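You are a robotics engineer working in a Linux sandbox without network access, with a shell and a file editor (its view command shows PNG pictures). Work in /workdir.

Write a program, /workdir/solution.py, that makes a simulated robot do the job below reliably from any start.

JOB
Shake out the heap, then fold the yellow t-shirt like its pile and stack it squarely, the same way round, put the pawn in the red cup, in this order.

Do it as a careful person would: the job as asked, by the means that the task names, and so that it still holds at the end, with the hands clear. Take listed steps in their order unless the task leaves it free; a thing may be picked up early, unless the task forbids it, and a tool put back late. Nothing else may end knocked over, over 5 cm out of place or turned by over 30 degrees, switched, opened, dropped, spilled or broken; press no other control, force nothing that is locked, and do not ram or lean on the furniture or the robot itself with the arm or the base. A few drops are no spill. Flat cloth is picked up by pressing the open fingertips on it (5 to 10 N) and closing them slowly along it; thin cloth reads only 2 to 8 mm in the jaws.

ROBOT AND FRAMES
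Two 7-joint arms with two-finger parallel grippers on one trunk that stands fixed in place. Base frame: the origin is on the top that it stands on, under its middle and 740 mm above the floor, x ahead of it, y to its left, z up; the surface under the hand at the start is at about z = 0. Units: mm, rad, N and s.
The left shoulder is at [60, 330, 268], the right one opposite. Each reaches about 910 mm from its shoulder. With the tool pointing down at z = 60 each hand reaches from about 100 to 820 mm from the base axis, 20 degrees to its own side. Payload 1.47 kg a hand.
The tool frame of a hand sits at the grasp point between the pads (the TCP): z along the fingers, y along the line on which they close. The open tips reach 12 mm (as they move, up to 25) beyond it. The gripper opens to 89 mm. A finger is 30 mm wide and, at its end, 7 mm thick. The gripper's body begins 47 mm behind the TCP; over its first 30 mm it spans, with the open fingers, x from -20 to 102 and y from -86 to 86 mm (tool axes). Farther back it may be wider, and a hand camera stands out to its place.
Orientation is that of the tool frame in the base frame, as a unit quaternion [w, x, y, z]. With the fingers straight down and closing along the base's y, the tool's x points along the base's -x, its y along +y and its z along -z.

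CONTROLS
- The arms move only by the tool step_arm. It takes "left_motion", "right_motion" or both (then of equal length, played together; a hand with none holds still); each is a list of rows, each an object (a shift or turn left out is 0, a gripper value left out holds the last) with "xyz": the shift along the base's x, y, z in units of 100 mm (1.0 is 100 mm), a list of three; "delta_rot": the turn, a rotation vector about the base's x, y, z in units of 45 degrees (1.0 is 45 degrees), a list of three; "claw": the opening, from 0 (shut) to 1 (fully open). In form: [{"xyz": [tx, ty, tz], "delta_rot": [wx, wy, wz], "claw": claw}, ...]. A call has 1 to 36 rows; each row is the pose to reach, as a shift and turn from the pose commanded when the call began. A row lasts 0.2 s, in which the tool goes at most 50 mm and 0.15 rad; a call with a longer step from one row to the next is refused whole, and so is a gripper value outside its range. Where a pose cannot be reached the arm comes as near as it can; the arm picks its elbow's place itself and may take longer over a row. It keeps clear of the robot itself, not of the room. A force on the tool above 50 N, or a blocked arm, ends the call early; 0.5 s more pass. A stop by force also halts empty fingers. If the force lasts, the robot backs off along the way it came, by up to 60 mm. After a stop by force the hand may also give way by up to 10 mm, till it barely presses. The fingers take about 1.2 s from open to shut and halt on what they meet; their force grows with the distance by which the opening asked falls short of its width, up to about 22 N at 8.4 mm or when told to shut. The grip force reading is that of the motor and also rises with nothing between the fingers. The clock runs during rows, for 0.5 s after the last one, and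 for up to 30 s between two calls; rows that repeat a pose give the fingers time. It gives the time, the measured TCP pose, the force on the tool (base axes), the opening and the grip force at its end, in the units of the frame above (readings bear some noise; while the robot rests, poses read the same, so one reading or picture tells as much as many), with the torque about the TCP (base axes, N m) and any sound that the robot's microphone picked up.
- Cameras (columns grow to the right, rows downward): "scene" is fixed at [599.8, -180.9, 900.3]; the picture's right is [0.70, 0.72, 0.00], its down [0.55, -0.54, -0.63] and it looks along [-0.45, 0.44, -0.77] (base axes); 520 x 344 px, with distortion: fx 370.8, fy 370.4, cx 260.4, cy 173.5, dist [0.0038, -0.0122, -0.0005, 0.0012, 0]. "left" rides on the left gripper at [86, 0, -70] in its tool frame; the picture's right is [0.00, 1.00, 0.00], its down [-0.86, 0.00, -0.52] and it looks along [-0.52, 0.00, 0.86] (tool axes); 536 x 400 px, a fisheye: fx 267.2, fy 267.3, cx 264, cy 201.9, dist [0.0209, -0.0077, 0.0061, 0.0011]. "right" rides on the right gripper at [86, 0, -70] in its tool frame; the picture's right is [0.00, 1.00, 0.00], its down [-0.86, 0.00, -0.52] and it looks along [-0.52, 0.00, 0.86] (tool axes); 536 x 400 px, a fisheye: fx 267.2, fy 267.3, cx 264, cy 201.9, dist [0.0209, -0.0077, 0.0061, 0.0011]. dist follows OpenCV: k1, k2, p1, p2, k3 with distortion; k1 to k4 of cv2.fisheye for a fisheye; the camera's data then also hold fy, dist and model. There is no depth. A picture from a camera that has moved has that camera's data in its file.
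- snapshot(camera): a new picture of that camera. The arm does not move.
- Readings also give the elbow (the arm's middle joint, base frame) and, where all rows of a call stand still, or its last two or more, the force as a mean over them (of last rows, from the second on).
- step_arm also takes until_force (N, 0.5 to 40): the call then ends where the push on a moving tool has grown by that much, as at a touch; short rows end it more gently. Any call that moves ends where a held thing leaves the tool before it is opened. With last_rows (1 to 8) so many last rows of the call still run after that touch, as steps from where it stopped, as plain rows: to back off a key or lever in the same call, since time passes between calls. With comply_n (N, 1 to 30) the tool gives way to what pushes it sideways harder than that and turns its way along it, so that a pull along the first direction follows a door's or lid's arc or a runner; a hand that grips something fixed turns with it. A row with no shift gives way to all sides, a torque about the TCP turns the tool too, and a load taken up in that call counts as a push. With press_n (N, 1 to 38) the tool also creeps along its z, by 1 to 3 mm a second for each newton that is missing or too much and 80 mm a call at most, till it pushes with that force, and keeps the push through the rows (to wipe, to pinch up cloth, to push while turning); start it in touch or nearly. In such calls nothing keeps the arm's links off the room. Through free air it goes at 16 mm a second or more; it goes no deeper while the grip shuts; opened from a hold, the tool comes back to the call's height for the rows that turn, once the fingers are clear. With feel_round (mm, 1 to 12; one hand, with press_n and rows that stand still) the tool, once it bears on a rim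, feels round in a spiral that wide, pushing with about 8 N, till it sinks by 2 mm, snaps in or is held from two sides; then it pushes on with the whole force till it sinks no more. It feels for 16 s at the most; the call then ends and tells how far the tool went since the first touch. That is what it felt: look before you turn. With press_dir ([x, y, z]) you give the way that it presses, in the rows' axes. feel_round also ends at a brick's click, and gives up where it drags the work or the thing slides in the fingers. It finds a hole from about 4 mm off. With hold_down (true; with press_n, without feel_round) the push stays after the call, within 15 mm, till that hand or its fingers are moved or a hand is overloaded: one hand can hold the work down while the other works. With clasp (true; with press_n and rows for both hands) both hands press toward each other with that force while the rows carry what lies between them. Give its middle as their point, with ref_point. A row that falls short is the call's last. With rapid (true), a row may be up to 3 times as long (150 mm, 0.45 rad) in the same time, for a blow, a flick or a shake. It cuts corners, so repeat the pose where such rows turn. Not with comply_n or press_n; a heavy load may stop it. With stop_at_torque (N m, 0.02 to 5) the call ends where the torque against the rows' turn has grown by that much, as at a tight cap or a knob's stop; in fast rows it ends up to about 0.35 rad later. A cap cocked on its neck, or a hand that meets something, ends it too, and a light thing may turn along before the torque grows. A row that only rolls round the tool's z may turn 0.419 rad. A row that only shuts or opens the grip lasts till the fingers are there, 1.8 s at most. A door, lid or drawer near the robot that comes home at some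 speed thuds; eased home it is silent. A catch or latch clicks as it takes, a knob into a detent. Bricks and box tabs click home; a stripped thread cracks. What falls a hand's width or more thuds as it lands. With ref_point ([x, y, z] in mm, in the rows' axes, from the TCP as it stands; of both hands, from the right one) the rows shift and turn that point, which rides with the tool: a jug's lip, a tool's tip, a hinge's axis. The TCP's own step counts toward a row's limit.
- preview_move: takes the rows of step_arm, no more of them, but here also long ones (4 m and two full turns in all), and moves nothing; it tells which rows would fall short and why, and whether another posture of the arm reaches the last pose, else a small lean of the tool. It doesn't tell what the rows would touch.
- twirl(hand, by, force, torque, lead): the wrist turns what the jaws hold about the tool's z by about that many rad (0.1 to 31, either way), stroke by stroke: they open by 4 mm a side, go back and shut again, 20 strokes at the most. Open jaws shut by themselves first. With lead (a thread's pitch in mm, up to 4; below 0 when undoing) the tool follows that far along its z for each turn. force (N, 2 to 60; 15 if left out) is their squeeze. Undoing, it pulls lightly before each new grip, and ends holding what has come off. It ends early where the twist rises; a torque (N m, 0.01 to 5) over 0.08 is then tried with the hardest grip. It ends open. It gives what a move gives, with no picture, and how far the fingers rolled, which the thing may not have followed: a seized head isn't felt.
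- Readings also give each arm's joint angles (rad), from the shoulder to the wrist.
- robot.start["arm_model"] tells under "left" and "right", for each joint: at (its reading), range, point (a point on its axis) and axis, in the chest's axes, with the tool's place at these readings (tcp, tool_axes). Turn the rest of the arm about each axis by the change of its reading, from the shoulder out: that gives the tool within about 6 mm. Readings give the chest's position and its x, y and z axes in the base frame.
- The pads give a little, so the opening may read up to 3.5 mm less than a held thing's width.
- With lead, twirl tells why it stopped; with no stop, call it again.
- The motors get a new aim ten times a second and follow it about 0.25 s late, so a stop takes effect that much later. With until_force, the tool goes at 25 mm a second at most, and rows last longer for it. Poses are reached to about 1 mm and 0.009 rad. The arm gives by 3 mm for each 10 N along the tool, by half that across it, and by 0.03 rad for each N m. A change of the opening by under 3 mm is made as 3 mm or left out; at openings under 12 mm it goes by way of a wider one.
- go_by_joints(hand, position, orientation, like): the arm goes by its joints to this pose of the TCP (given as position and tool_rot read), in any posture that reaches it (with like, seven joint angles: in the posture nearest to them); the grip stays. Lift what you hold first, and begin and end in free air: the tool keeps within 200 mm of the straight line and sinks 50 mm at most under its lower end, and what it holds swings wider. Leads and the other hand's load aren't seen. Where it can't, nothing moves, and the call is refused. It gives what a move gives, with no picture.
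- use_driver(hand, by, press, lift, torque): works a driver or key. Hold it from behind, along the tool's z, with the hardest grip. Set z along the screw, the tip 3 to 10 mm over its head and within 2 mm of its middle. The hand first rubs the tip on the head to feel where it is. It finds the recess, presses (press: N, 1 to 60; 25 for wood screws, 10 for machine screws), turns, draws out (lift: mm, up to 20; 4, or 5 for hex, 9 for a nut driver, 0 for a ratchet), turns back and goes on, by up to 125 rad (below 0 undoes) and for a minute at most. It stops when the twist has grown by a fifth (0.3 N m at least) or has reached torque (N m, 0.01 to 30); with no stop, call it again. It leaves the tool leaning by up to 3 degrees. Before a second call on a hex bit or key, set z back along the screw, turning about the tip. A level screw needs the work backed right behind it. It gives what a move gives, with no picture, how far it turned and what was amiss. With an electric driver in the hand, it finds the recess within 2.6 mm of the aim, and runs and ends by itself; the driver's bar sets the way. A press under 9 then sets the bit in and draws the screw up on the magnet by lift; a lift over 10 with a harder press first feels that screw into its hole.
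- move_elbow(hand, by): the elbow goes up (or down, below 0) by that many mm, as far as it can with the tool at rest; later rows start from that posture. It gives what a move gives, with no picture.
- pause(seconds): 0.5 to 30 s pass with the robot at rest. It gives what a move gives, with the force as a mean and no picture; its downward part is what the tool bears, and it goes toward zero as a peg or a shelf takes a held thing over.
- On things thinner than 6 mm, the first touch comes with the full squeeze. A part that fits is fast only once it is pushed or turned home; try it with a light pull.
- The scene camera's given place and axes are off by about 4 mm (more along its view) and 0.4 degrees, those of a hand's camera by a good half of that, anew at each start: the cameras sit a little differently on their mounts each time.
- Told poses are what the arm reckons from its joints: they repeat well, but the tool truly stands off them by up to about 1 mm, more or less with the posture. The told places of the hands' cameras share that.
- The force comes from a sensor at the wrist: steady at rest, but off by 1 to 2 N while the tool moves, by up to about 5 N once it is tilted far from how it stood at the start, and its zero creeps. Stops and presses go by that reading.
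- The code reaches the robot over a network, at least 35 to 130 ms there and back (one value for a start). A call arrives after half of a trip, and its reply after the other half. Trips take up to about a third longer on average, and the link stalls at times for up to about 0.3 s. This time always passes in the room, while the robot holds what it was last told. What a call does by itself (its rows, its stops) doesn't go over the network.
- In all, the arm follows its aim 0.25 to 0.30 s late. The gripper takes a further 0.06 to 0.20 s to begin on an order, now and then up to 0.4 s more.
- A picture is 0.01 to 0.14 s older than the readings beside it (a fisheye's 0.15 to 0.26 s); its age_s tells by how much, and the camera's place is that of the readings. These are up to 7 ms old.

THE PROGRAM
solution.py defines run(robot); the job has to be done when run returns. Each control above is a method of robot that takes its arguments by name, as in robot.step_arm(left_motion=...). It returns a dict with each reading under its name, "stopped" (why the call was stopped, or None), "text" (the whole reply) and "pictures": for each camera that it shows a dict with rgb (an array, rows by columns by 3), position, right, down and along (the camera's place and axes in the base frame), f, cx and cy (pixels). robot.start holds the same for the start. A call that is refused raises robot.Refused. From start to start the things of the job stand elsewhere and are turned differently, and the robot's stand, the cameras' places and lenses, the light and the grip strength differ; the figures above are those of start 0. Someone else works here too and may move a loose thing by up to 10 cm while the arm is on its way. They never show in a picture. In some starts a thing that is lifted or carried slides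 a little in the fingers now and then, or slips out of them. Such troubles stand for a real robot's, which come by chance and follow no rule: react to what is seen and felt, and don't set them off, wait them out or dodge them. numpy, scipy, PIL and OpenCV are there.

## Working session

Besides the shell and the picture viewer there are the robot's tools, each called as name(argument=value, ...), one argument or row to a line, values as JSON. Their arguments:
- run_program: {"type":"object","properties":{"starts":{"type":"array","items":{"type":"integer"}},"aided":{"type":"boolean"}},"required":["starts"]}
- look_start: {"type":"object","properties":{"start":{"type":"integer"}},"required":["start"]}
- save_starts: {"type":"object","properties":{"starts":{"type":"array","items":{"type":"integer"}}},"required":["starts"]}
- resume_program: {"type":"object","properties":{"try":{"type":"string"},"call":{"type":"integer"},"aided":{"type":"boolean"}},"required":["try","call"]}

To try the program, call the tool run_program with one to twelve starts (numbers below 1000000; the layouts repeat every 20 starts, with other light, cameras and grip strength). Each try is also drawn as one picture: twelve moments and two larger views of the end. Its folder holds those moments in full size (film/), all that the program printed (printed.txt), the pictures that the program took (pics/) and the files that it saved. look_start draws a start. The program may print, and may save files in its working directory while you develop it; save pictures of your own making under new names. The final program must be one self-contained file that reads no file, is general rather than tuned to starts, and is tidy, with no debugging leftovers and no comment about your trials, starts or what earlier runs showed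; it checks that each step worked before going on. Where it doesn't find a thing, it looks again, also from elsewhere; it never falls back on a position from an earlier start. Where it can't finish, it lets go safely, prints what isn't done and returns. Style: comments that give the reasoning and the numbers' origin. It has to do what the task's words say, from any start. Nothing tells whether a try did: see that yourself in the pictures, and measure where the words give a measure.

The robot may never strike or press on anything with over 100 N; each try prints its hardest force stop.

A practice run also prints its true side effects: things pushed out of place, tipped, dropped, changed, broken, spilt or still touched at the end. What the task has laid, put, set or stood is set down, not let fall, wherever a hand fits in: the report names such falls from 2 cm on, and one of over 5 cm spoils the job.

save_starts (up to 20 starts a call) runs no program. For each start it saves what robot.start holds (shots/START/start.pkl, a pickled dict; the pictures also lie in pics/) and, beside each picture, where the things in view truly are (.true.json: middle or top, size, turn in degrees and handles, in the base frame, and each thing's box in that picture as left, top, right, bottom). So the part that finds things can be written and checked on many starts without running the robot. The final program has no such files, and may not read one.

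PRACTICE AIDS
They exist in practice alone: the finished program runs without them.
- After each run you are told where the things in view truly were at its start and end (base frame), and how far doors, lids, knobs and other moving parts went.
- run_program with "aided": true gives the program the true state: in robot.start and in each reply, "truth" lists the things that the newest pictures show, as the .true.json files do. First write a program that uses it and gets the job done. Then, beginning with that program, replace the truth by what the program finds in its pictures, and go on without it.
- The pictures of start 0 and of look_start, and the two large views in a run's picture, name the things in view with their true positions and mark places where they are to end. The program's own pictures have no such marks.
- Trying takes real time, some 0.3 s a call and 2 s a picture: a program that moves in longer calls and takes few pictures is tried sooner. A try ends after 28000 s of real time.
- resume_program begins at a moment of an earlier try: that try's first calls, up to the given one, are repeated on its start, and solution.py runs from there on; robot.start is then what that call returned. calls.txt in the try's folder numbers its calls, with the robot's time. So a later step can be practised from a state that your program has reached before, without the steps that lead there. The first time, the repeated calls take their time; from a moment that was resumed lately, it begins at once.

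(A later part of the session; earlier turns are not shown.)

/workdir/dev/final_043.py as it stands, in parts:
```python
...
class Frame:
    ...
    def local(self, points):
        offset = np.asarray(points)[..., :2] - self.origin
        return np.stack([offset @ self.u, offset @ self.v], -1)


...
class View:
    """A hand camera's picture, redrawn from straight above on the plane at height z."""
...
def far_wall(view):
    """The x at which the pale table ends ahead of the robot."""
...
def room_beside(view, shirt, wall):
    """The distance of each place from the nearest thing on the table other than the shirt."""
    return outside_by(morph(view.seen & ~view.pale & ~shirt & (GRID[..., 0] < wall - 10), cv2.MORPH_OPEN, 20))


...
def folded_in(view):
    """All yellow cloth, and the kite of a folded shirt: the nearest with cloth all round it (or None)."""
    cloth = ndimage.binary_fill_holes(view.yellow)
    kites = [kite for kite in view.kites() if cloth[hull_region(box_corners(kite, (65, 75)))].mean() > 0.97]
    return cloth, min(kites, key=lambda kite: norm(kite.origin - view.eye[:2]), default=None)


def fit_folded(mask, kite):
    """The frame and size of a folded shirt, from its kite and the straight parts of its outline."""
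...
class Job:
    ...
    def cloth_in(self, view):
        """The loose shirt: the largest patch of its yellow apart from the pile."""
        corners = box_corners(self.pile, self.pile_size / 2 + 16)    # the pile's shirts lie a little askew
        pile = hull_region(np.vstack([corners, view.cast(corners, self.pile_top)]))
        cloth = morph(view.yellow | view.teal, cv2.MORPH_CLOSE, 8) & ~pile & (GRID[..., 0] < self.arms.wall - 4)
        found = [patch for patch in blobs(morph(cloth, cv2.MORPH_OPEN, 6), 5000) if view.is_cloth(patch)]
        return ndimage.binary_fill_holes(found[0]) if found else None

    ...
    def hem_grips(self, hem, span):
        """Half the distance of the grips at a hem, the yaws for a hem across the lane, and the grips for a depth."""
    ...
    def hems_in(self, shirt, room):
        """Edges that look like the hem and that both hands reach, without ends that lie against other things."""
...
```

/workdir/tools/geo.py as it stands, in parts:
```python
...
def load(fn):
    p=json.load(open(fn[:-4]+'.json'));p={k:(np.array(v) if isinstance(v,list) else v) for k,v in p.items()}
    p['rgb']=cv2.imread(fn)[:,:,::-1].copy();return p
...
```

```bash
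cd /workdir && sed -n 1300,1607p solution.py
```

```text
        shirt = self.find_shirt(guess.origin, 370, 12)[1]
        frame, size = box_around(shirt, guess.angle)
        # It gathers by about 10 mm across when it is carried.
        if (np.abs(size - self.pile_size - [15, 10]) > [25, 18]).any() or area(shirt) < 0.78 * size.prod():
            raise Setback('the fold is not neat')
        return frame, shirt

    # ------------------------------------------------------------ stacking

    def spin(self, folded, goal):
        """Turn the folded shirt on the table from one frame to another, both with v toward the fold.

        Two spread fingertips at 10 N take all layers along; much less slips, much more crumples.
        """
        arms = self.arms
        p = pose(folded.at(0, 10), 14, folded.angle - 90)
        arms.swing('right', placed(p, z=CLEAR))
        arms.go({'right': [placed(p, z=40), p]}, step=[40, 15], opening=70)
        arms.go({'right': arms.now('right')}, hold=3, press_n=10)
        start = arms.now('right')
        # The cloth lags by about 5 degrees. The fingers open as they turn, which keeps it smooth.
        way = np.r_[goal.at(0, 10) - start[:2], 0, goal.angle - folded.angle - 5, 0, 0]
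        parts = np.linspace(0, 1, 6 + int(abs(way[3]) / 7))[1:]
        arms.play({'right': [(start + way * part, 70 + (WIDE - 70) * part) for part in parts]}, press_n=10)

    def scoop(self, folded, shirt, depth):
        """Take all layers at both shoulders, one hand after the other, and lift them a little.

        Returns the v at which the hands then hold, or None if a layer stayed behind and all was laid back.
        """
        arms = self.arms
        edges = {hand: extent(folded, shirt, u=SIDE[hand] * GRIP_U, band=12)[0] for hand in HANDS}
        # Both take it equally far from the fold, or it would hang and lie askew.
        line = np.mean(list(edges.values())) + depth
        for hand in HANDS[::-1]:
            p = pose(folded.at(SIDE[hand] * GRIP_U, line), 0, folded.angle - 90, 15 * folded.v)
            self.pinch({hand: (p, folded.v)}, opening=line - edges[hand] + 12, press=8, curl=16)
            p = shifted(arms.now(hand), up=6)
            p[4:] = 15 * folded.v - SIDE[hand] * (22 if hand == 'right' else 5) * folded.u    # room for the other
            arms.go({hand: p})
        v = np.mean([folded.local(arms.now(hand))[1] for hand in HANDS])
        if all(arms.gap(hand) > HELD for hand in HANDS):
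            arms.go(self.eased_pair(folded, v + 25, 70, 10, GRIP_U + 2), step=25)
            # What the jaws hold shows up to 20 mm behind them; a layer left on the table, 36 mm or more.
            jaws = Frame(np.mean([arms.now(hand)[:2] for hand in HANDS], 0), folded.angle)
            behind = trailing(View(arms.picture('right'), 3), jaws)
            # With all layers in them, the jaws read 4.3 to 8 mm each and over 10 mm together.
            gaps = [arms.gap(hand) for hand in HANDS]
            if behind < 28 and min(gaps) > 3.5 and sum(gaps) > 9.5:
                return v
        arms.go(self.pair(folded, v - 12, 18), step=20)
        self.release({hand: -folded.v for hand in HANDS})
        return None

    def lay_on_pile(self, folded, v, hanging):
        """Hang the folded shirt by its collar end and lay it on the pile, which turns it face up.

        The jaws hold it at v, with a length of `hanging` below them.
        """
        arms, pile = self.arms, self.pile
        half = GRIP_U + 4.5     # a little taut
        carry = self.pile_top + hanging + 50
        arms.go(in_turn(self.eased_pair(folded, v + 60, 190, 0, half), self.eased_pair(folded, v + 40, carry, 0, half)),
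                step=30)
        self.check_held(HANDS)
        start, edge = folded.at(0, v + 40), Frame(pile.at(0, -self.pile_size[1] / 2), pile.angle)
        route = [Frame(start + part * (edge.origin - start), folded.angle + part * (pile.angle - folded.angle))
                 for part in (0.2, 0.4, 0.6, 0.8, 1)]
        self.on_pile = True
        # The fingers come to point back along the cloth where they can; then the cloth swings out.
        stations = [self.eased_pair(frame, 0, carry, -8 * (index + 1), half) for index, frame in enumerate(route)]
        arms.go(in_turn(*stations), step=[35, 35, 35, 30, 20], hold=3)
        self.check_held(HANDS)
        # The fold meets the pile at its near edge, and the hands sweep forward and down round it.
        stations = [self.eased_pair(edge, ahead * hanging, self.pile_top + up * hanging, -40, half)
                    for ahead, up in ((0.03, 1.05), (0.51, 0.8), (0.84, 0.48), (0.96, 0.23))]
        # The last pose must leave room for the stroke with which the hands let go.
        stations.append({hand: placed(p, p[:2] - 30 * pile.v, self.pile_top + 17)
                         for hand, p in self.eased_pair(edge, hanging + 32, self.pile_top + 70, -40, half).items()})
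        arms.go(in_turn(*stations), step=[15, 20, 25, 15, 10])
        self.check_held(HANDS)
        self.release({hand: pile.v for hand in HANDS}, sweep=30)

    def stack(self, folded):
        """Turn the collar end toward the robot, where both hands reach it, and carry it to the pile."""
        arms = self.arms
        to = np.array([arms.wall - 170, np.clip(-160, self.lane - 80, self.lane + 80)])
        # Slanted, or the right wrist would be stretched straight as it scoops.
        goal = Frame(to, arms.azimuth('right', to - [60, GRIP_U]) + 32)
        self.spin(Frame(folded.origin, folded.angle + 180), goal)
        self.find_pile(self.pile.origin)
        for depth in (43, 51, 47):
            folded, shirt = self.measure_folded(goal)
            if folded.angle > goal.angle + 9:   # the left hand would meet the right forearm
                self.spin(folded, goal)
                folded, shirt = self.measure_folded(goal)
            v = self.scoop(folded, shirt, depth)
            if v is not None:
                return self.lay_on_pile(folded, v, extent(folded, shirt, u=0, band=GRIP_U)[1] - v)
        raise Setback('the folded shirt could not be picked up whole')

    def check_stack(self):
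        """The print must show squarely in the middle, over the pile's, and no cloth may stick out."""
        pile = self.pile
        view = self.look(pile.origin, 400, self.pile_top + 20)
        cloth = morph(ndimage.binary_fill_holes(view.yellow), cv2.MORPH_OPEN, 4)
        stack = next((patch for patch in blobs(cloth, 5000) if patch[near(pile.origin, 30)].any()), None)
        kite = next((kite for kite in view.kites() if norm(kite.origin - pile.origin) < 60), None)
        if stack is None or kite is None:
            raise Setback('the shirt does not lie face up on the pile')
        local = pile.local(GRID[stack])
        # The job allows 25 mm; the pile looks 6 mm smaller on each side, and as much is kept in hand.
        beyond, larger = np.abs(local).max(0) - self.pile_size / 2, np.ptp(local, axis=0) - self.pile_size
        if (beyond > 25).any() or (larger > (32, 25)).any():
            raise Setback('the shirt sticks out over the pile')
        kite_at = pile.local(kite.origin)
        if (np.abs(kite_at - (0, -3)) > (17, 20)).any() or abs(wrap(kite.angle - pile.angle)) > 9:
            raise Setback('the shirt lies askew on the pile')
        # A corner may stand out of the stack's own edges by 15 mm, of which one cell is kept in hand.
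        low, high = np.median([[extent(pile, stack, v=at, band=5), extent(pile, stack, u=at, band=5)]
                               for at in range(-60, 61, 10)], axis=0).T
        if max(*(low - local.min(0)), *(local.max(0) - high)) > 13:
            raise Setback('a corner of the shirt sticks out')
        if abs(kite_at[0] - (low[0] + high[0]) / 2) > 12:
            raise Setback('the collar is not in the middle')

    def do_shirt(self):
        if not self.on_pile:
            self.survey()
            if not self.arms.mount:
                self.true_up_camera()
        body, shirt, room = self.spread()
        shirt = self.fold_sides(body, shirt, room)
        self.stack(self.measure_folded(self.fold_up(body, shirt))[0])
        self.check_stack()
        self.on_pile = False

    # ------------------------------------------------------------ the pawn

    def find_pawn_and_cup(self):
        """The pawn as pawns_in gives it (None if it is in the cup) and the cup's middle."""
        pawn = cup = None
        spots = [LOOKOUT, (450, 330), (300, 50), (520, 100), (350, -250), (350, -500)]
        while spots:
            spot = spots.pop(0)
            view = self.look(spot, 450, PAWN_HEIGHT / 2)
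            pawn = pawn or next(iter(pawns_in(view)), None)
            for middle in cups_in(View(view.picture, CUP_HEIGHT)):
                if norm(middle - view.eye[:2]) < 130 and holds_pawn(View(view.picture, PAWN_HEIGHT), middle):
                    return None, middle
                if cup is None:
                    self.arms.free_y = max(self.arms.free_y, middle[1] + CUP_RADIUS - MARGIN)
                    # The pawn may be in it, or near it.
                    spots[:0] = [middle - (50, 30), middle - (170, 30)]
                    cup = middle
            if cup is not None and pawn is not None:
                return pawn, cup
        raise Setback('the red cup is nowhere to be seen' if cup is None else 'the pawn is nowhere to be seen')

    def plan_carry(self, pawn, lie, cup):
        """Ways to do it, the easiest first: a hand, and its poses at the pawn and in the cup.

        Both have the same lean about the closing line, so that the pawn stands in the cup as it did
        before. The cup admits 30 degrees; a pawn in a corner is taken with up to 18 more, and rights
        itself when it is let go, since it topples only at 27.
        """
        arms = self.arms
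        # The pawn may stand right by a wall: only a finger's width goes beyond it, the hand leans away.
        arms.free_y = max(arms.free_y, pawn[1] + FINGER + 5 - MARGIN)
        # What the hand must keep off, as (middle, radius, bottom, top): the arms' columns and shoulders, and the pile.
        posts = [(arms.shoulder[hand][:2], *size) for hand in HANDS for size in ((75, 0, 999), (115, 150, 999))]
        if self.pile is not None:
            posts += [(xy, 55, 0, self.pile_top + 50) for xy in box_corners(self.pile, self.pile_size / 2 - 40)]
        low = 13 if lie is None else 4

        def ranked(hand, lean, xy, posts, lie=None):
            options = []
            for yaw in np.arange(-180, 240, 15) + (lie or 0) % 15:
                past = (lean - np.clip(lean, -30, 30)) / 3 * unit(yaw)     # or only the pads' corners would grip
                p = pose(xy + past, low + FINGER * np.sin(np.radians(abs(lean))), yaw, lean * unit(yaw))
                way = [p] + ([peering(p, CUP_HEIGHT), placed(p, z=CLEAR)] if xy is cup else [backed(p, 100)])
                if any(arms.intrusion(hand, q) > MARGIN for q in way):
                    continue
                at = p[:3] + rotation(p).apply(OPEN_HULL)
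                gaps = [np.max([np.linalg.norm(at[:, :2] - middle, axis=1) - radius,
                                bottom - at[:, 2], at[:, 2] - top], 0).min() for middle, radius, bottom, top in posts]
                strain = 2 * max(arms.strain(hand, q) for q in way)
                # A fallen pawn is best taken crosswise, but any other way will do.
                turn = 0.03 * abs(yaw - arms.azimuth(hand, xy)) + (0 if lie is None else 0.4 * abs(wrap(yaw - lie, 90)))
                options.append((np.maximum(0, 15 - np.array(gaps)).sum() + strain + turn, p))
            return sorted(options, key=lambda option: option[0])

        plans = []
        for hand in HANDS:
            for lean in range(-36, 49, 6):      # any farther the other way, the camera would meet the table
                takes = ranked(hand, lean, pawn, posts + [(cup, CUP_RADIUS, 0, CUP_HEIGHT)], lie)
                slant = abs(lean) + max(0, abs(lean) - 30)
                for put_cost, put in ranked(hand, np.clip(lean, -30, 30), cup, posts)[:1]:
                    plans += [(cost + put_cost + slant, hand, take, put) for cost, take in takes[:14:2]]
        # Plans that differ little are grouped by hand, since changing hands takes time.
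        least = min(plans, key=lambda plan: plan[0], default=None)
        plans.sort(key=lambda plan: ((plan[0] - least[0]) // 30, plan[1] != least[1], plan[0]))
        return [plan[1:] for plan in plans]

    @staticmethod
    def way_in(hand, take):
        """From the open table down along the fingers, to 50 mm short of the pawn."""
        return [np.r_[READY[hand][:3], (READY[hand][3:] + take[3:]) / 2], backed(take, 100), backed(take, 50)]

    def take_pawn(self, pawn, lie, cup):
        """Grip the pawn and lift it; returns the hand, and its poses at the pawn and in the cup."""
        arms, last = self.arms, None
        # Close by the arms' columns no hand may fit; the pads are wide enough to aim 10 mm farther out.
        plans = (plan for aim in (pawn, pawn + (10, 0)) for plan in self.plan_carry(aim, lie, cup)[:60])
        for hand, take, put in plans:
            if hand != last:
                self.make_room(hand)
                arms.swing(hand, READY[hand])
            last = hand
            # The pawn may stand close to the robot's own parts, so the way is tried out first, with
            # a reserve, and the hand leaves by the same way.
            way = self.way_in(hand, take)
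            if not arms.reaches(hand, way + [take, backed(take, -12)], PAWN_OPENING):
                continue
            arms.go({hand: way}, step=[45, 45, 25], opening=PAWN_OPENING)
            arms.go({hand: take}, step=5, until_force=5)    # gently, for it may have been moved under a finger
            touched, arrived = arms.reading['stopped'], norm(arms.now(hand)[:3] - take[:3]) < 8
            if arrived:
                arms.go({hand: take}, opening=0, hold=1)
            held = arrived and 12 < arms.gap(hand) < PAWN_HEIGHT + 8
            if not held:
                arms.go({hand: arms.now(hand)}, opening=PAWN_OPENING, hold=2)
            arms.go({hand: way[::-1]}, step=[15, 30, 45])
            if held:
                return hand, take, put
            if touched or arrived:
                raise Setback('the pawn is not where it was seen')
        raise Setback('the pawn is out of reach')

    def put_back(self, hand, take):
        """Stand the pawn where it was taken."""
        arms, way = self.arms, self.way_in(hand, take)
        arms.go({hand: way}, step=[45, 45, 25])
        arms.go({hand: backed(take, -4)}, step=5, until_force=5)
        arms.go({hand: arms.now(hand)}, opening=PAWN_OPENING, hold=2)
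        arms.go({hand: way[::-1]}, step=[15, 30, 45])

    def peer_at_cup(self, hand, p):
        """Bring the camera close to the cup, which may have been moved; returns the picture and its middle."""
        for _ in range(3):
            self.arms.go({hand: peering(p, CUP_HEIGHT)})
            picture = self.arms.picture(hand)
            found = [xy for xy in cups_in(View(picture, CUP_HEIGHT)) if norm(xy - p[:2]) < 150]
            if not found:
                break
            if norm(found[0] - p[:2]) < 25:
                return picture, found[0]
            p = placed(p, found[0])
        raise Setback('the cup is not where it was seen')

    def set_pawn(self, hand, p):
        """Lower the pawn until it touches and let go; tell whether that was about as low as p."""
        arms = self.arms
        arms.go({hand: [placed(p, z=max(110, arms.now(hand)[2] - 30)), placed(p, z=CUP_HEIGHT + 35)]}, step=[30, 15])
        arms.go({hand: shifted(p, up=-4)}, step=5, until_force=5)
        # The cup's floor is 4 mm thick and the pawn may have slid; the rim would stop it 45 mm higher.
        down = arms.now(hand)[2] < p[2] + 28
        if down:
            arms.go({hand: arms.now(hand)}, opening=max(arms.gap(hand), PAWN_WIDTH) + 10, hold=2)
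        arms.go({hand: placed(arms.now(hand), z=110)}, step=20)
        return down

    def do_pawn(self):
        arms = self.arms
        pawn, cup = self.find_pawn_and_cup()
        if pawn is None:
            return
        hand, take, put = self.take_pawn(*pawn, cup)
        try:
            for _ in range(3):
                put = placed(put, self.peer_at_cup(hand, put)[1])
                if arms.gap(hand) < 8:
                    raise Setback('the pawn slipped out of the fingers')
                # Leaning fingers need more of the cup's width on one side.
                if self.set_pawn(hand, shifted(put, 0.3 * put[4:])):
                    break
            else:
                raise Setback('the pawn does not go into the cup')
        except Setback:
            if arms.opening[hand] == 0 and arms.gap(hand) > 8:
                self.put_back(hand, take)
            raise
        arms.rise(CLEAR, [hand])
        picture, cup = self.peer_at_cup(hand, put)
        if not holds_pawn(View(picture, PAWN_HEIGHT), cup):
            raise Setback('the pawn is not in the cup')


def run(robot):
    job = Job(robot)
    # One go at the shirt takes about 280 s, one at the pawn about 35 s.
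    for step, seconds, what in ((job.do_shirt, 2200, 'the yellow t-shirt is not neatly stacked on its pile'),
                                (job.do_pawn, 300, 'the pawn is not in the red cup')):
        trouble = job.persist(step, 10, seconds)
        if trouble:
            print(f'Not done: {what} ({trouble}).')
    with suppress(Setback):
        job.arms.rise(200)
```

```bash
cd /workdir && ls runs/044_start127 runs/044_start127/film | head -40; head -5 runs/044_start127/calls.txt; wc -l runs/044_start127/calls.txt; grep -v -E "^ *[0-9]+[ :.]+ *(step_arm|go_by_joints|snapshot|preview_move)[^a-z]*s?$" runs/044_start127/calls.txt | head -20
```

```text
runs/044_start127:
calls.txt
film
film.png
pics
printed.txt
solution.py

runs/044_start127/film:
00_0s.png
01_39s.png
02_89s.png
03_129s.png
04_180s.png
05_288s.png
06_401s.png
07_616s.png
08_720s.png
09_842s.png
10_1038s.png
11_1179s.png
1 4.1 s go_by_joints
2 4.5 s snapshot
3 8.7 s go_by_joints
4 11.3 s go_by_joints
5 11.7 s snapshot
604 runs/044_start127/calls.txt
1 4.1 s go_by_joints
2 4.5 s snapshot
3 8.7 s go_by_joints
4 11.3 s go_by_joints
5 11.7 s snapshot
6 13.8 s step_arm
7 14.1 s snapshot
8 16.0 s go_by_joints
9 16.4 s snapshot
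10 17.8 s go_by_joints
11 18.2 s snapshot
12 22.2 s go_by_joints
13 22.6 s snapshot
14 26.9 s go_by_joints
15 27.3 s snapshot
16 28.7 s go_by_joints
17 29.1 s snapshot
18 31.0 s go_by_joints
19 32.6 s step_arm
20 34.6 s step_arm
```

View /workdir/runs/044_start127/film.png

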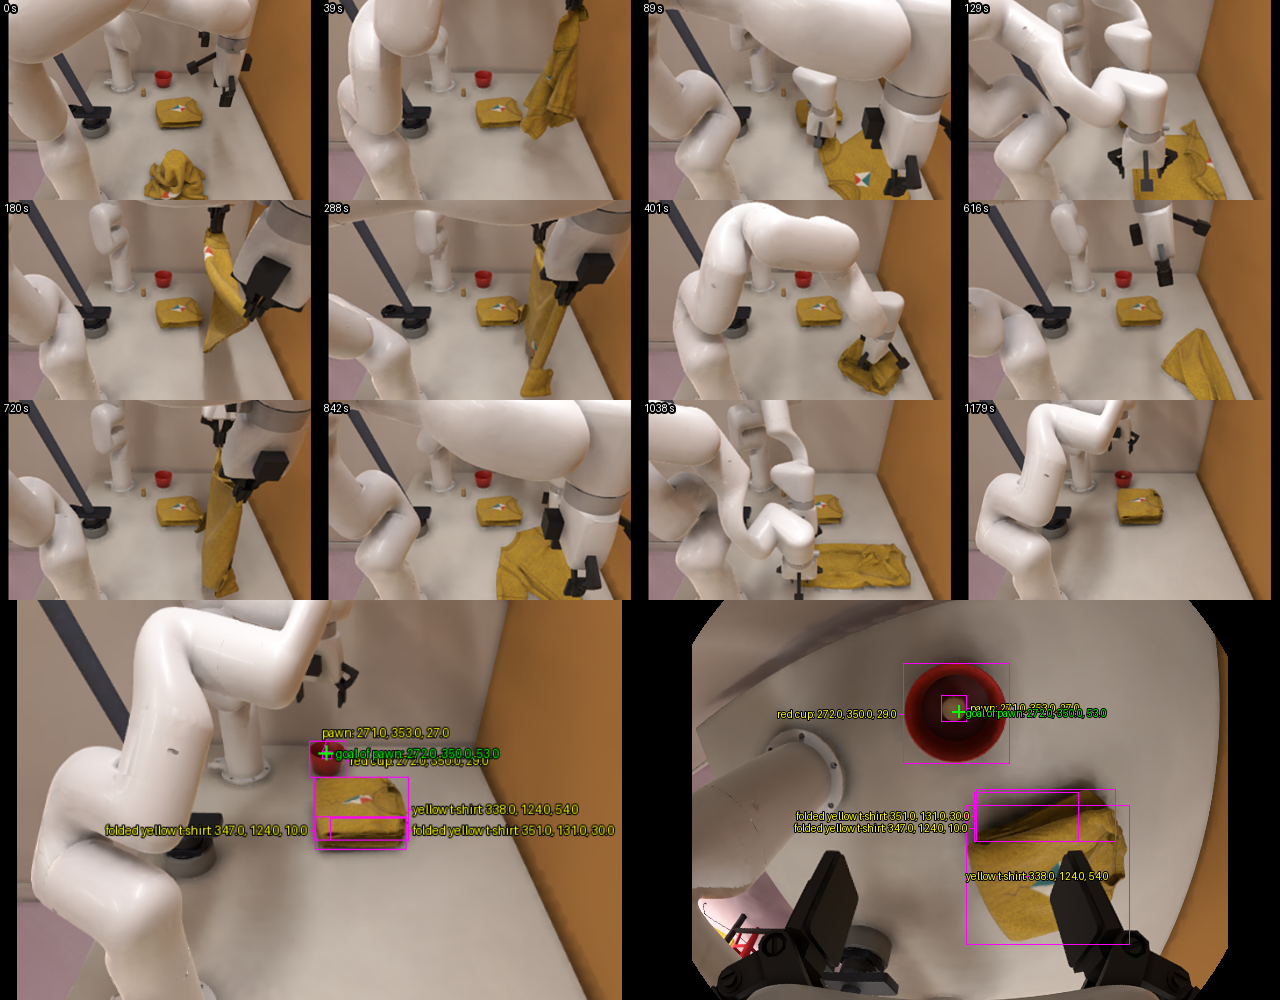

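```bash
cd /workdir && ls runs/044_start127/pics/*.png | wc -l; ls runs/044_start127/pics/*.png | xargs -n1 basename | tr '\n' ' '; cat tools/sheet.py; python3 - <<'E'
L=[l.split() for l in open('/workdir/runs/044_start127/calls.txt')]
s='';t0=0
for l in L:
    t=float(l[1]);k=l[3]
    c={'step_arm':'s','go_by_joints':'j','snapshot':'P','preview_move':'v'}[k]
    s+=(f'\n[{l[0]} @{t:.0f}] ' if c=='P' else f'{c}{t-t0:.1f} ');t0=t
print(s)
E
```

```text
62
000_left.png 000_right.png 000_scene.png 002_right.png 006_right.png 009_right.png 011_right.png 013_right.png 016_right.png 018_right.png 021_right.png 032_left.png 055_right.png 083_right.png 102_right.png 112_left.png 133_right.png 155_right.png 167_right.png 187_right.png 202_right.png 217_right.png 225_right.png 237_right.png 245_right.png 247_right.png 261_right.png 270_right.png 274_right.png 284_left.png 297_left.png 317_right.png 319_right.png 328_left.png 339_left.png 362_right.png 364_right.png 386_right.png 394_left.png 412_right.png 431_right.png 449_right.png 451_right.png 453_right.png 462_left.png 479_right.png 501_right.png 517_right.png 528_right.png 545_right.png 559_right.png 573_right.png 592_right.png 599_right.png 601_right.png 615_right.png 622_right.png 635_right.png 643_right.png 646_left.png 656_right.png 663_right.png import sys,cv2,numpy as np
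def sheet(files,out,cols=4,scale=1.0,labels=None):
    ims=[]
    for i,f in enumerate(files):
        im=cv2.imread(f) if isinstance(f,str) else f.copy()
        im=cv2.resize(im,None,fx=scale,fy=scale,interpolation=cv2.INTER_AREA if scale<1 else cv2.INTER_CUBIC)
        lab=labels[i] if labels else (f[-28:] if isinstance(f,str) else str(i))
        cv2.putText(im,lab,(4,14),0,0.45,(0,0,0),3);cv2.putText(im,lab,(4,14),0,0.45,(255,255,255),1)
        ims.append(im)
    h=max(i.shape[0] for i in ims);w=max(i.shape[1] for i in ims)
    rows=(len(ims)+cols-1)//cols
    S=np.zeros((rows*h,cols*w,3),np.uint8)
    for k,i in enumerate(ims):
        r,c=divmod(k,cols);S[r*h:r*h+i.shape[0],c*w:c*w+i.shape[1]]=i
    cv2.imwrite(out,S)
if __name__=='__main__':
    sheet(sys.argv[4:],sys.argv[1],int(sys.argv[2]),float(sys.argv[3]))
j4.1 
[2 @4] j4.2 j2.6 
[5 @12] s2.1 
[7 @14] j1.9 
[9 @16] j1.4 
[11 @18] j4.0 
[13 @23] j4.3 
[15 @27] j1.4 
[17 @29] j1.9 s1.6 s2.0 s4.2 s2.7 s4.4 j2.7 
[25 @49] j2.4 s1.6 s2.0 s3.1 s1.0 s1.0 s1.0 s1.0 s1.0 s0.8 s2.4 s4.4 s2.3 s1.4 j2.1 j1.3 j3.0 
[43 @81] j2.0 j2.6 s1.6 s2.0 j3.7 s1.6 s2.0 s4.1 s1.0 s1.0 s1.0 s1.0 s0.7 s2.2 s4.4 s2.4 s1.4 j1.8 j1.5 j1.9 
[64 @121] j2.6 j2.0 j2.5 s1.6 s2.1 s3.0 s1.0 s3.0 s2.0 s3.2 s1.6 s1.4 j2.6 j2.0 
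[79 @152] j1.9 s1.6 s2.0 s3.4 s2.6 s4.4 j2.7 
[87 @171] j1.2 s1.6 s2.0 s3.0 s1.1 s1.0 s1.0 s1.0 s1.0 s0.8 s2.1 s4.4 s2.4 s1.3 j2.2 j2.0 j3.1 
[105 @203] j2.7 j2.3 j1.7 j2.6 s2.3 s2.0 s3.2 s1.0 s1.0 s1.0 s1.0 s3.0 s2.0 s3.3 s1.7 s1.4 j1.8 j1.9 
[124 @239] j2.0 j2.1 j3.9 s1.6 s2.0 s7.2 s1.6 s1.6 j1.6 j3.0 
[135 @266] j2.0 j2.2 j2.3 j2.3 s1.7 s2.6 s4.0 s0.9 s1.0 s1.0 s2.2 s2.0 s4.0 s1.6 s1.5 j1.9 j3.0 
[153 @303] j1.6 s1.6 s2.0 s1.8 s2.3 j2.3 s1.6 s2.5 s2.4 s2.6 s1.5 j2.0 
[166 @327] j2.0 s1.6 s2.0 s2.6 s2.2 j1.1 j1.9 s2.4 s2.6 s3.6 s2.2 s1.3 j1.8 
[180 @355] j2.1 s1.6 s2.4 s2.0 s1.5 j2.0 
[187 @367] j2.3 j2.2 s2.9 s2.0 s4.1 s2.0 s1.3 j2.4 j1.5 j1.8 
[198 @390] j2.6 s1.6 s1.4 s6.0 s1.1 j2.2 
[205 @405] j2.7 
[207 @408] j1.7 s2.4 s1.2 s2.5 s1.6 j2.4 j1.6 s2.2 s1.2 s2.2 s1.1 s1.3 
[220 @430] s2.1 s4.7 s3.8 s1.8 s1.8 j2.5 j1.8 
[228 @448] s2.2 s1.6 j1.4 
[232 @454] j2.0 s1.6 s1.1 s2.0 s3.4 s2.6 s4.6 j2.7 
[241 @474] s2.3 s1.5 j2.7 j2.0 j1.9 s1.6 s2.0 s3.2 s2.6 s4.5 j2.7 
[253 @502] j1.6 s1.5 s2.0 s3.8 s1.0 s1.0 s1.0 s1.0 s1.0 s0.7 s2.2 s3.6 s1.6 s1.4 j1.3 j1.1 j1.7 j2.1 
[272 @531] j2.6 
[274 @534] j2.8 s1.6 s2.4 s3.5 s2.6 s4.3 j2.1 
[282 @554] s2.2 s1.6 j2.7 j1.8 s1.6 s2.0 s3.2 s2.6 s4.4 j2.1 
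[293 @579] j5.7 s1.6 s2.0 s3.2 s0.9 s1.0 s1.0 s1.0 s1.0 s1.0 s1.0 s1.0 s1.0 s0.8 s2.2 s3.6 s1.7 s1.6 j3.8 j2.0 
[314 @616] j1.2 
[316 @618] j2.4 j1.7 j1.6 s1.6 s2.0 j2.3 s1.6 s2.0 s3.2 s1.0 s1.0 s1.0 s0.7 s2.2 s3.6 s1.6 s1.4 j1.6 j2.1 j2.5 
[337 @655] j2.1 s1.6 s2.0 s3.3 s2.7 s4.4 j1.9 
[345 @674] j2.4 s1.7 s2.0 s3.0 s1.0 s1.0 s1.0 s1.0 s0.8 s2.3 s3.7 s2.4 s1.3 j2.3 j1.2 j2.0 
[362 @703] j2.5 j2.6 j2.0 j2.3 s1.8 s2.5 s3.2 s1.0 s1.0 s1.0 s2.2 s2.8 s4.1 s1.7 s1.4 j2.6 j3.4 
[380 @741] j2.7 j2.7 j3.7 s2.4 s2.0 s2.5 s1.6 j0.9 j1.0 s1.6 s1.2 s1.4 s2.2 s2.0 j2.6 j3.1 
[397 @775] j2.1 
[399 @778] j1.8 
[401 @780] j2.8 s1.6 s2.0 s3.7 s2.5 s4.4 j2.7 
[409 @800] j2.3 s1.7 s2.5 s3.8 s1.0 s1.0 s1.0 s1.0 s1.0 s2.2 s3.6 s1.8 s1.3 j2.1 j1.4 j4.3 
[426 @832] j1.8 j2.0 j1.4 s2.4 s2.0 j1.6 s1.6 s2.0 s3.0 s1.0 s1.0 s1.0 s1.0 s2.2 s3.6 s1.7 s1.4 j1.4 j1.1 j2.4 
[447 @868] j2.6 j1.9 j3.4 s1.6 s2.0 s3.0 s1.0 s3.0 s2.0 s3.2 s2.4 s1.3 j2.6 j2.2 
[462 @901] j2.6 j2.1 j4.5 s2.6 s2.5 s8.0 s2.4 s1.6 j2.5 j3.1 
[473 @933] j2.0 j3.0 j2.2 j2.2 s1.8 s2.0 s4.0 s1.0 s2.4 s2.0 s3.3 s1.6 s2.1 j2.6 j3.0 
[489 @969] j1.6 s1.6 s2.0 s1.8 s2.4 j2.2 s1.6 s2.0 s1.6 s2.4 s1.5 j2.0 
[502 @992] j2.0 s1.6 s2.0 s2.5 s2.2 j1.1 j1.8 s2.4 s2.0 s3.6 s2.0 s1.3 j1.8 
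[516 @1018] j2.3 j2.8 s3.4 s2.0 s2.9 s1.6 j1.7 j0.9 s2.3 s1.2 s1.8 s3.8 s2.0 s1.6 j2.2 j2.4 j2.2 
[534 @1056] j2.7 s1.5 s1.4 s6.0 s1.3 j2.2 
[541 @1072] j2.6 
[543 @1074] j2.5 s1.6 s1.2 s2.2 s1.4 j1.5 j1.6 s1.4 s1.2 s2.1 s1.1 s1.3 
[556 @1094] s1.6 s2.0 s1.4 j1.4 j2.2 j1.7 
[563 @1104] j1.7 s1.4 s1.2 s2.4 s1.4 j2.3 j1.7 s1.6 s1.2 s2.2 s1.2 s1.4 
[576 @1124] s2.3 s4.6 s3.7 s1.9 s1.7 j2.5 j1.9 
[584 @1143] j2.6 j1.8 
[587 @1148] j2.9 j2.8 v0.0 s3.6 s2.8 s1.5 s2.8 s1.8 
[596 @1166] s1.5 s4.2 s1.4 s1.6 s1.3 s1.1 
[603 @1178] s1.2 
```

```bash
cd /workdir && P=runs/044_start127/pics && python3 tools/sheet.py view/s.png 4 0.7 $P/006_right.png $P/245_right.png $P/247_right.png $P/317_right.png $P/362_right.png $P/386_right.png $P/412_right.png $P/431_right.png $P/449_right.png $P/451_right.png $P/453_right.png $P/599_right.png
```

```text
(no output)
```

View /workdir/view/s.png

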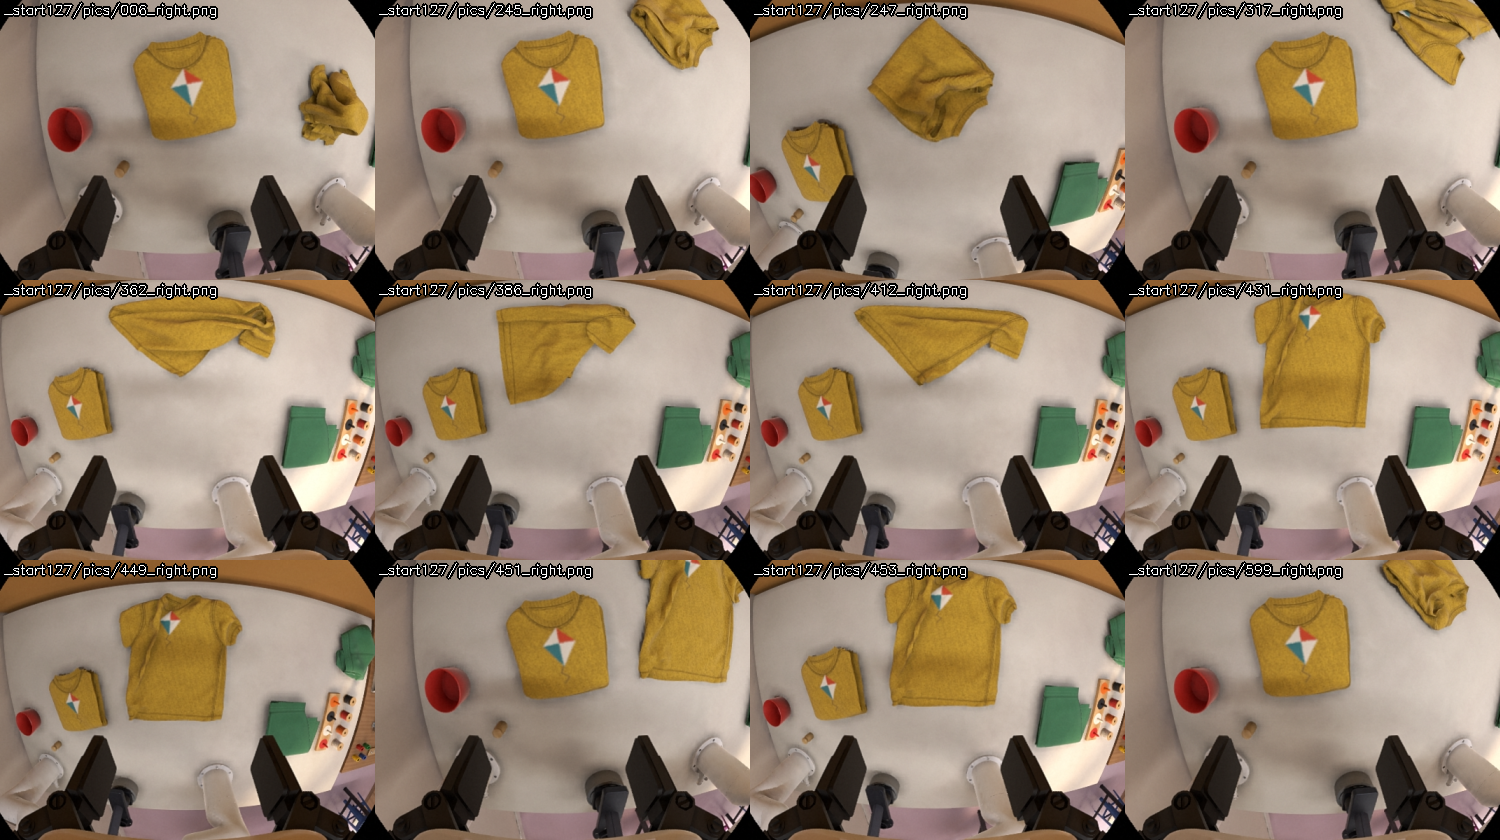

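```bash
cd /workdir && cat tools/env.py; sed -n 1,40p tools/t_plan.py; cat > tools/t_127.py <<'E'
import sys,pickle,numpy as np;sys.path.insert(0,'/workdir/tools')
from geo import load
g={};exec(open('/workdir/dev/final_043.py').read(),g);globals().update({k:v for k,v in g.items() if not k.startswith('__')})
class R: pass
r=R();r.start=pickle.load(open('/workdir/shots/7/start.pkl','rb'))
job=Job(r);P='/workdir/runs/044_start127/pics/'
job.arms.wall=far_wall(View(load(P+'002_right.png')));print('wall',job.arms.wall)
for n in ('006','317','451','599'):
    cl,k=folded_in(View(load(P+n+'_right.png'),41));f,s=fit_folded(cl,k);print(n,f.origin.round(),round(f.angle),s.round())
    if n=='317': job.pile,job.pile_size,job.pile_top=f,s,41
for n in ('133','167','431','501','528'):
    v=View(load(P+n+'_right.png'));sh=job.cloth_in(v);room=room_beside(v,sh,job.arms.wall)
    for hem,span in job.hems_in(sh,room)[:1]:
        half,yaws,ga=job.hem_grips(hem,span)
        print(n,'hem',hem.origin.round(),round(hem.angle),round(span),yaws)
        for d in (22,32):
            for h,(p,i) in ga(d).items(): print('  ',d,h,p.round(),'pile-local',job.pile.local(p).round())
E
python3 tools/t_127.py
```

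```text
import sys,glob,json,pickle,os
sys.path.insert(0,'/workdir/tools')
from geo import load
from sheet import sheet
def src(*names):
    g={}
    exec(''.join(open(f'/workdir/src/{n}.py').read() for n in names),g);g['log']=lambda *a:None;return g
# t_plan.py srcdir [grid]: first pawn plan for each layout (or for moved pawns), with the clearance to the true left wall
import sys,glob,json,pickle,numpy as np;sys.path.insert(0,'/workdir/tools')
from fake import PILES
from multiprocessing import Pool
g={};exec(''.join(open(f'/workdir/{sys.argv[1]}/{n}.py').read() for n in('a_motion','b_vision','c_job')),g);g['log']=lambda *a:None
globals().update({k:v for k,v in g.items() if not k.startswith('__')})
def things(s):
    T={}
    for f in glob.glob(f'/workdir/shots/{s}/pics/*.true.json'):
        for t in json.load(open(f))['things']: T[t['name']]=np.array(t['centre'][:2])
    return T['pawn'],T['red cup']
class R: pass
PTS=np.vstack([HULL,[[x,y,z] for x in(-15,15) for y,z in((-39,0),(39,0),(-74,-70),(74,-70),(-74,-101),(74,-101))]])
def one(a):
    s,pawn,cup=a
    r=R();r.start=pickle.load(open(f'/workdir/shots/{s}/start.pkl','rb'));job=Job(r)
    wall=720 if s in(0,6,16) else 520 if s in(3,4,9) else 470
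    job.arms.wall=730 if wall>470 else 680
    job.pile=Frame(PILES[s][:2],PILES[s][2]);job.pile_size=np.array([168.,189]);job.pile_top=41
    if "MARGIN" in g: job.arms.free_y=max(job.arms.free_y,cup[1]+34)
    try: plans=job.plan_carry(pawn,None,cup)
    except Setback: plans=[]
    if not plans: return f'{s} {pawn} {cup} NO PLAN'
    hand,take,put=plans[0]
    cl=lambda p:wall-(p[:3]+rotation(p).apply(PTS))[:,1].max()
    way=job.way_in(hand,take)
    return f"{s:2d} {pawn.round()} {cup.round()} free {job.arms.free_y:.0f} n {len(plans)} {hand} yaw {take[3]:.0f} lean {take[4:]@unit(take[3]):.0f} put {put[3]:.0f} clear take {min(map(cl,[take]+way[1:])):.0f} put {min(cl(put),cl(peering(put,58))):.0f} worst5 {min(min(cl(t),cl(p)) for _,t,p in plans[:5]):.0f} strain {job.arms.strain(hand,take):.0f} {job.arms.strain(hand,put):.0f}"
if __name__=='__main__':
    A=[]
    for s in range(20):
        pawn,cup=things(s);wall=720 if s in(0,6,16) else 520 if s in(3,4,9) else 470
        if len(sys.argv)<3: A.append((s,pawn,cup));continue
        for an in (50,90,130):
            p=pawn+100*unit(an);p[1]=min(p[1],wall-20)
            if p[1]>wall-85 and norm(p-cup)>65 and norm(p-[60,330])>90: A.append((s,p,cup))
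        c=cup+[0,100];c[1]=min(c[1],wall-50)
        if c[1]>wall-70: A.append((s,pawn,c))
    for l in Pool(4).map(one,A): print(l)
wall 680.0
006 [346. 109.] 12 [166. 189.]
317 [348. 117.] 11 [169. 190.]
451 [348. 117.] 11 [169. 190.]
599 [352. 131.] 9 [169. 190.]
133 hem [ 592. -246.] 176 293 {'left': -90, 'right': -90}
   22 left [ 578. -118.    0.  -94.    0.    0.] pile-local [-276.  179.]
   22 right [ 562. -371.    0.  -94.    0.    0.] pile-local [-521.  114.]
   32 left [ 568. -117.    0.  -94.    0.    0.] pile-local [-273.  170.]
   32 right [ 552. -371.    0.  -94.    0.    0.] pile-local [-519.  104.]
167 hem [436. -24.] -98 264 {'left': -90, 'right': 90}
   22 left [ 552.  -64.    0. -188.  -15.    2.] pile-local [-217.  165.]
   22 right [314. -28.   0.  -8.   0.   0.] pile-local [-136.  -61.]
   32 left [ 551.  -73.    0. -188.  -15.    2.] pile-local [-227.  161.]
   32 right [313. -38.   0.  -8.   0.   0.] pile-local [-146.  -65.]
431 hem [ 278. -191.] 1 281 {'left': -90, 'right': -90}
   22 left [299. -63.   0. -89.  -0.   0.] pile-local [-168.  -83.]
   22 right [ 302. -317.    0.  -89.    0.  -16.] pile-local [-417. -130.]
   32 left [309. -63.   0. -89.  -0.   0.] pile-local [-169.  -73.]
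   32 right [ 312. -317.    0.  -89.    0.   -8.] pile-local [-419. -121.]
501 hem [ 326. -141.] -5 282 {'left': -90, 'right': -90}
   22 left [359. -17.   0. -95.   0.   0.] pile-local [-134.  -16.]
   22 right [ 338. -270.    0.  -95.    0.    0.] pile-local [-378.  -86.]
   32 left [369. -18.   0. -95.   0.   0.] pile-local [-136.   -6.]
   32 right [ 348. -271.    0.  -95.    0.    0.] pile-local [-380.  -76.]
528 hem [433. -15.] -97 280 {'left': -90, 'right': 90}
   22 left [ 557.  -52.    0. -187.  -11.    1.] pile-local [-207.  172.]
   22 right [305. -22.   0.  -7.   0.   0.] pile-local [-128.  -69.]
   32 left [ 556.  -62.    0. -187.  -11.    1.] pile-local [-216.  169.]
   32 right [304. -32.   0.  -7.   0.   0.] pile-local [-137.  -73.]
```

```bash
cd /workdir && sed -n 379,398p runs/044_start127/calls.txt && cat > solution.py <<'E'
def run(robot):
    print(robot.start['stopped'])
    print(robot.start['text'])
E
```

```text
379 741.1 s go_by_joints
380 741.4 s snapshot
381 744.1 s go_by_joints
382 746.8 s go_by_joints
383 750.5 s go_by_joints
384 752.9 s step_arm
385 754.9 s step_arm
386 757.4 s step_arm
387 759.0 s step_arm
388 759.9 s go_by_joints
389 760.9 s go_by_joints
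390 762.5 s step_arm
391 763.7 s step_arm
392 765.1 s step_arm
393 767.3 s step_arm
394 769.3 s step_arm
395 771.9 s go_by_joints
396 775.0 s go_by_joints
397 775.4 s snapshot
398 777.5 s go_by_joints
```

resume_program(
  try="044_start127",
  call=392,
)

```text
start 127: the program ran to its end; ended at 765 s after 0 calls; force stops 1, the hardest at 50 N; side effects: kite tee is still touched; picture: runs/045_start127/film.png
truly, at the start (base frame, mm): yellow t-shirt middle [319.0, -237.0, 35.0], its own corners (two of the hem, then the upper outer ends) [[418.0, -219.0, 2.0], [331.0, -200.0, 2.0], [241.0, -174.0, 6.0], [357.0, -329.0, 1.0]], the middle of its top edge [223.0, -274.0, 8.0], 22% lying open; pawn middle [175.0, 244.0, 23.0], turned -78.0 degrees; red cup middle [272.0, 350.0, 29.0], turned -122.0 degrees; folded yellow t-shirt middle [345.0, 107.0, 30.0], turned -78.0 degrees; folded yellow t-shirt middle [340.0, 103.0, 10.0], turned -80.0 degrees
truly, at the end (base frame, mm): yellow t-shirt middle [475.0, -201.0, 7.0], its own corners (two of the hem, then the upper outer ends) [[298.0, -74.0, 5.0], [296.0, -301.0, 21.0], [553.0, -367.0, 1.0], [553.0, -67.0, 1.0]], the middle of its top edge [623.0, -229.0, 2.0], 80% lying open; pawn middle [175.0, 244.0, 23.0], turned -78.0 degrees; red cup middle [272.0, 350.0, 29.0], turned -122.0 degrees; folded yellow t-shirt middle [342.0, 111.0, 10.0], turned -81.0 degrees; folded yellow t-shirt middle [347.0, 117.0, 30.0], turned -79.0 degrees
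stopped in row 5 (right hand): the force on the tool passed its limit at 50 N (the readings are from after the stop); the commanded pose is now the measured one
time_s: 765.1
left_position: [296.3, -69.2, 25.8]
left_tool_rot: [-0.023, 0.71, -0.703, 0.026]
left_contact_force: [0.2, 0.3, 2.4]
left_wrist_torque: [-0.01, -0.06, 0.0]
left_opening: 3.6
left_gripper_force: 8.7
left_joint angles: [0.942, 0.325, 0.103, 2.302, -0.195, 0.485, -0.351]
left_elbow: [139.9, 211.1, 528.9]
right_position: [296.0, -316.8, 28.0]
right_tool_rot: [0.024, 0.711, -0.699, 0.069]
right_contact_force: [0.4, -0.2, 2.7]
right_wrist_torque: [0.04, 0.06, -0.03]
right_opening: 3.2
right_gripper_force: 9.3
right_joint angles: [0.895, -0.494, -1.014, 3.023, -1.098, 0.614, 2.466]
right_elbow: [22.9, -447.1, 539.0]
left joints allow a turn about the tool's z of: [3.316, -4.189]
right joints allow a turn about the tool's z of: [0.698, -5.585]
chest position: [-0.2, -0.2, 268.0]
chest axes: [[1.0, 0.0, 0.0001], [0.0, 1.0, 0.0], [-0.0001, 0.0, 1.0]]
stops so far: 1, the hardest at 50 N
stopped in row 5 (right hand): the force on the tool passed its limit at 50 N (the readings are from after the stop); the commanded pose is now the measured one
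```

```bash
cd /workdir && cp dev/final_043.py solution.py && ls runs | tail -2
```

```text
044_start161
045_start127
```

```bash
cd /workdir && cmp solution.py runs/044_start127/solution.py && cmp solution.py runs/043_start121/solution.py && python3 -m py_compile solution.py && echo identical; python3 - <<'E'
import glob,sys,numpy as np
sys.path.insert(0,'/workdir/tools')
from geo import load
for d in sorted(glob.glob('/workdir/runs/04[34]_*')):
    L=[l.split() for l in open(d+'/calls.txt')]
    s=''.join({'step_arm':'s','go_by_joints':'j','snapshot':'P','preview_move':'v'}[l[3]] for l in L)
    z=[round(load(f)['position'][2]) for f in sorted(glob.glob(d+'/pics/*.png')) if '000_' not in f]
    print(d[14:],L[-1][1],'surveys',sum(abs(a-520)<4 for a in z),'stack checks',sum(abs(a-400)<4 for a in z),'pawn:',s[s.index('v')-3:])
E
```

```text
identical
043_start121 320.2 surveys 1 stack checks 1 pawn: PjjvsssssPssssssPs
043_start122 283.9 surveys 1 stack checks 1 pawn: PjjvsssssPssssssPs
043_start124 276.5 surveys 1 stack checks 1 pawn: PjjvsssssPssssssPs
043_start126 323.1 surveys 1 stack checks 1 pawn: jPjvsssssPssssssPs
043_start129 400.6 surveys 1 stack checks 1 pawn: PjjvsssssPssssssPs
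043_start130 326.9 surveys 1 stack checks 1 pawn: PjjvvsssssPssssssPs
043_start136 294.9 surveys 1 stack checks 1 pawn: jPjvsssssPssssssPs
043_start140 335.3 surveys 1 stack checks 1 pawn: jPjvsssssPssssssPs
043_start143 318.2 surveys 1 stack checks 1 pawn: jPjvsssssPssssssPs
043_start149 276.9 surveys 1 stack checks 1 pawn: PjjvsssssPssssssPs
043_start153 342.6 surveys 1 stack checks 1 pawn: PjjvsssssPssssssPs
043_start240 650.0 surveys 1 stack checks 2 pawn: jPjvsssssPssssssPs
044_start125 369.8 surveys 1 stack checks 1 pawn: PjjvvsssssPssssssPs
044_start127 1179.2 surveys 2 stack checks 2 pawn: PjjvsssssPssssssPs
044_start128 324.9 surveys 1 stack checks 1 pawn: PjjvsssssPssssssPs
044_start131 282.3 surveys 1 stack checks 1 pawn: PjjvsssssPssssssPs
044_start132 758.7 surveys 1 stack checks 2 pawn: PjjvsssssPssssssPs
044_start134 289.5 surveys 1 stack checks 1 pawn: PjjvvsssssPssssssPs
044_start135 283.6 surveys 1 stack checks 1 pawn: PjjvsssssPssssssPs
044_start137 328.4 surveys 1 stack checks 1 pawn: PjjvvsssssPssssssPs
044_start138 311.5 surveys 1 stack checks 1 pawn: PjjvssssssssjjPjjvsssssPssssssPs
044_start139 293.9 surveys 1 stack checks 1 pawn: PjjvsssssPssssssPs
044_start156 294.8 surveys 1 stack checks 1 pawn: jPjvsssssPssssssPs
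044_start161 333.9 surveys 1 stack checks 1 pawn: PjjvsssssPssssssPs
```

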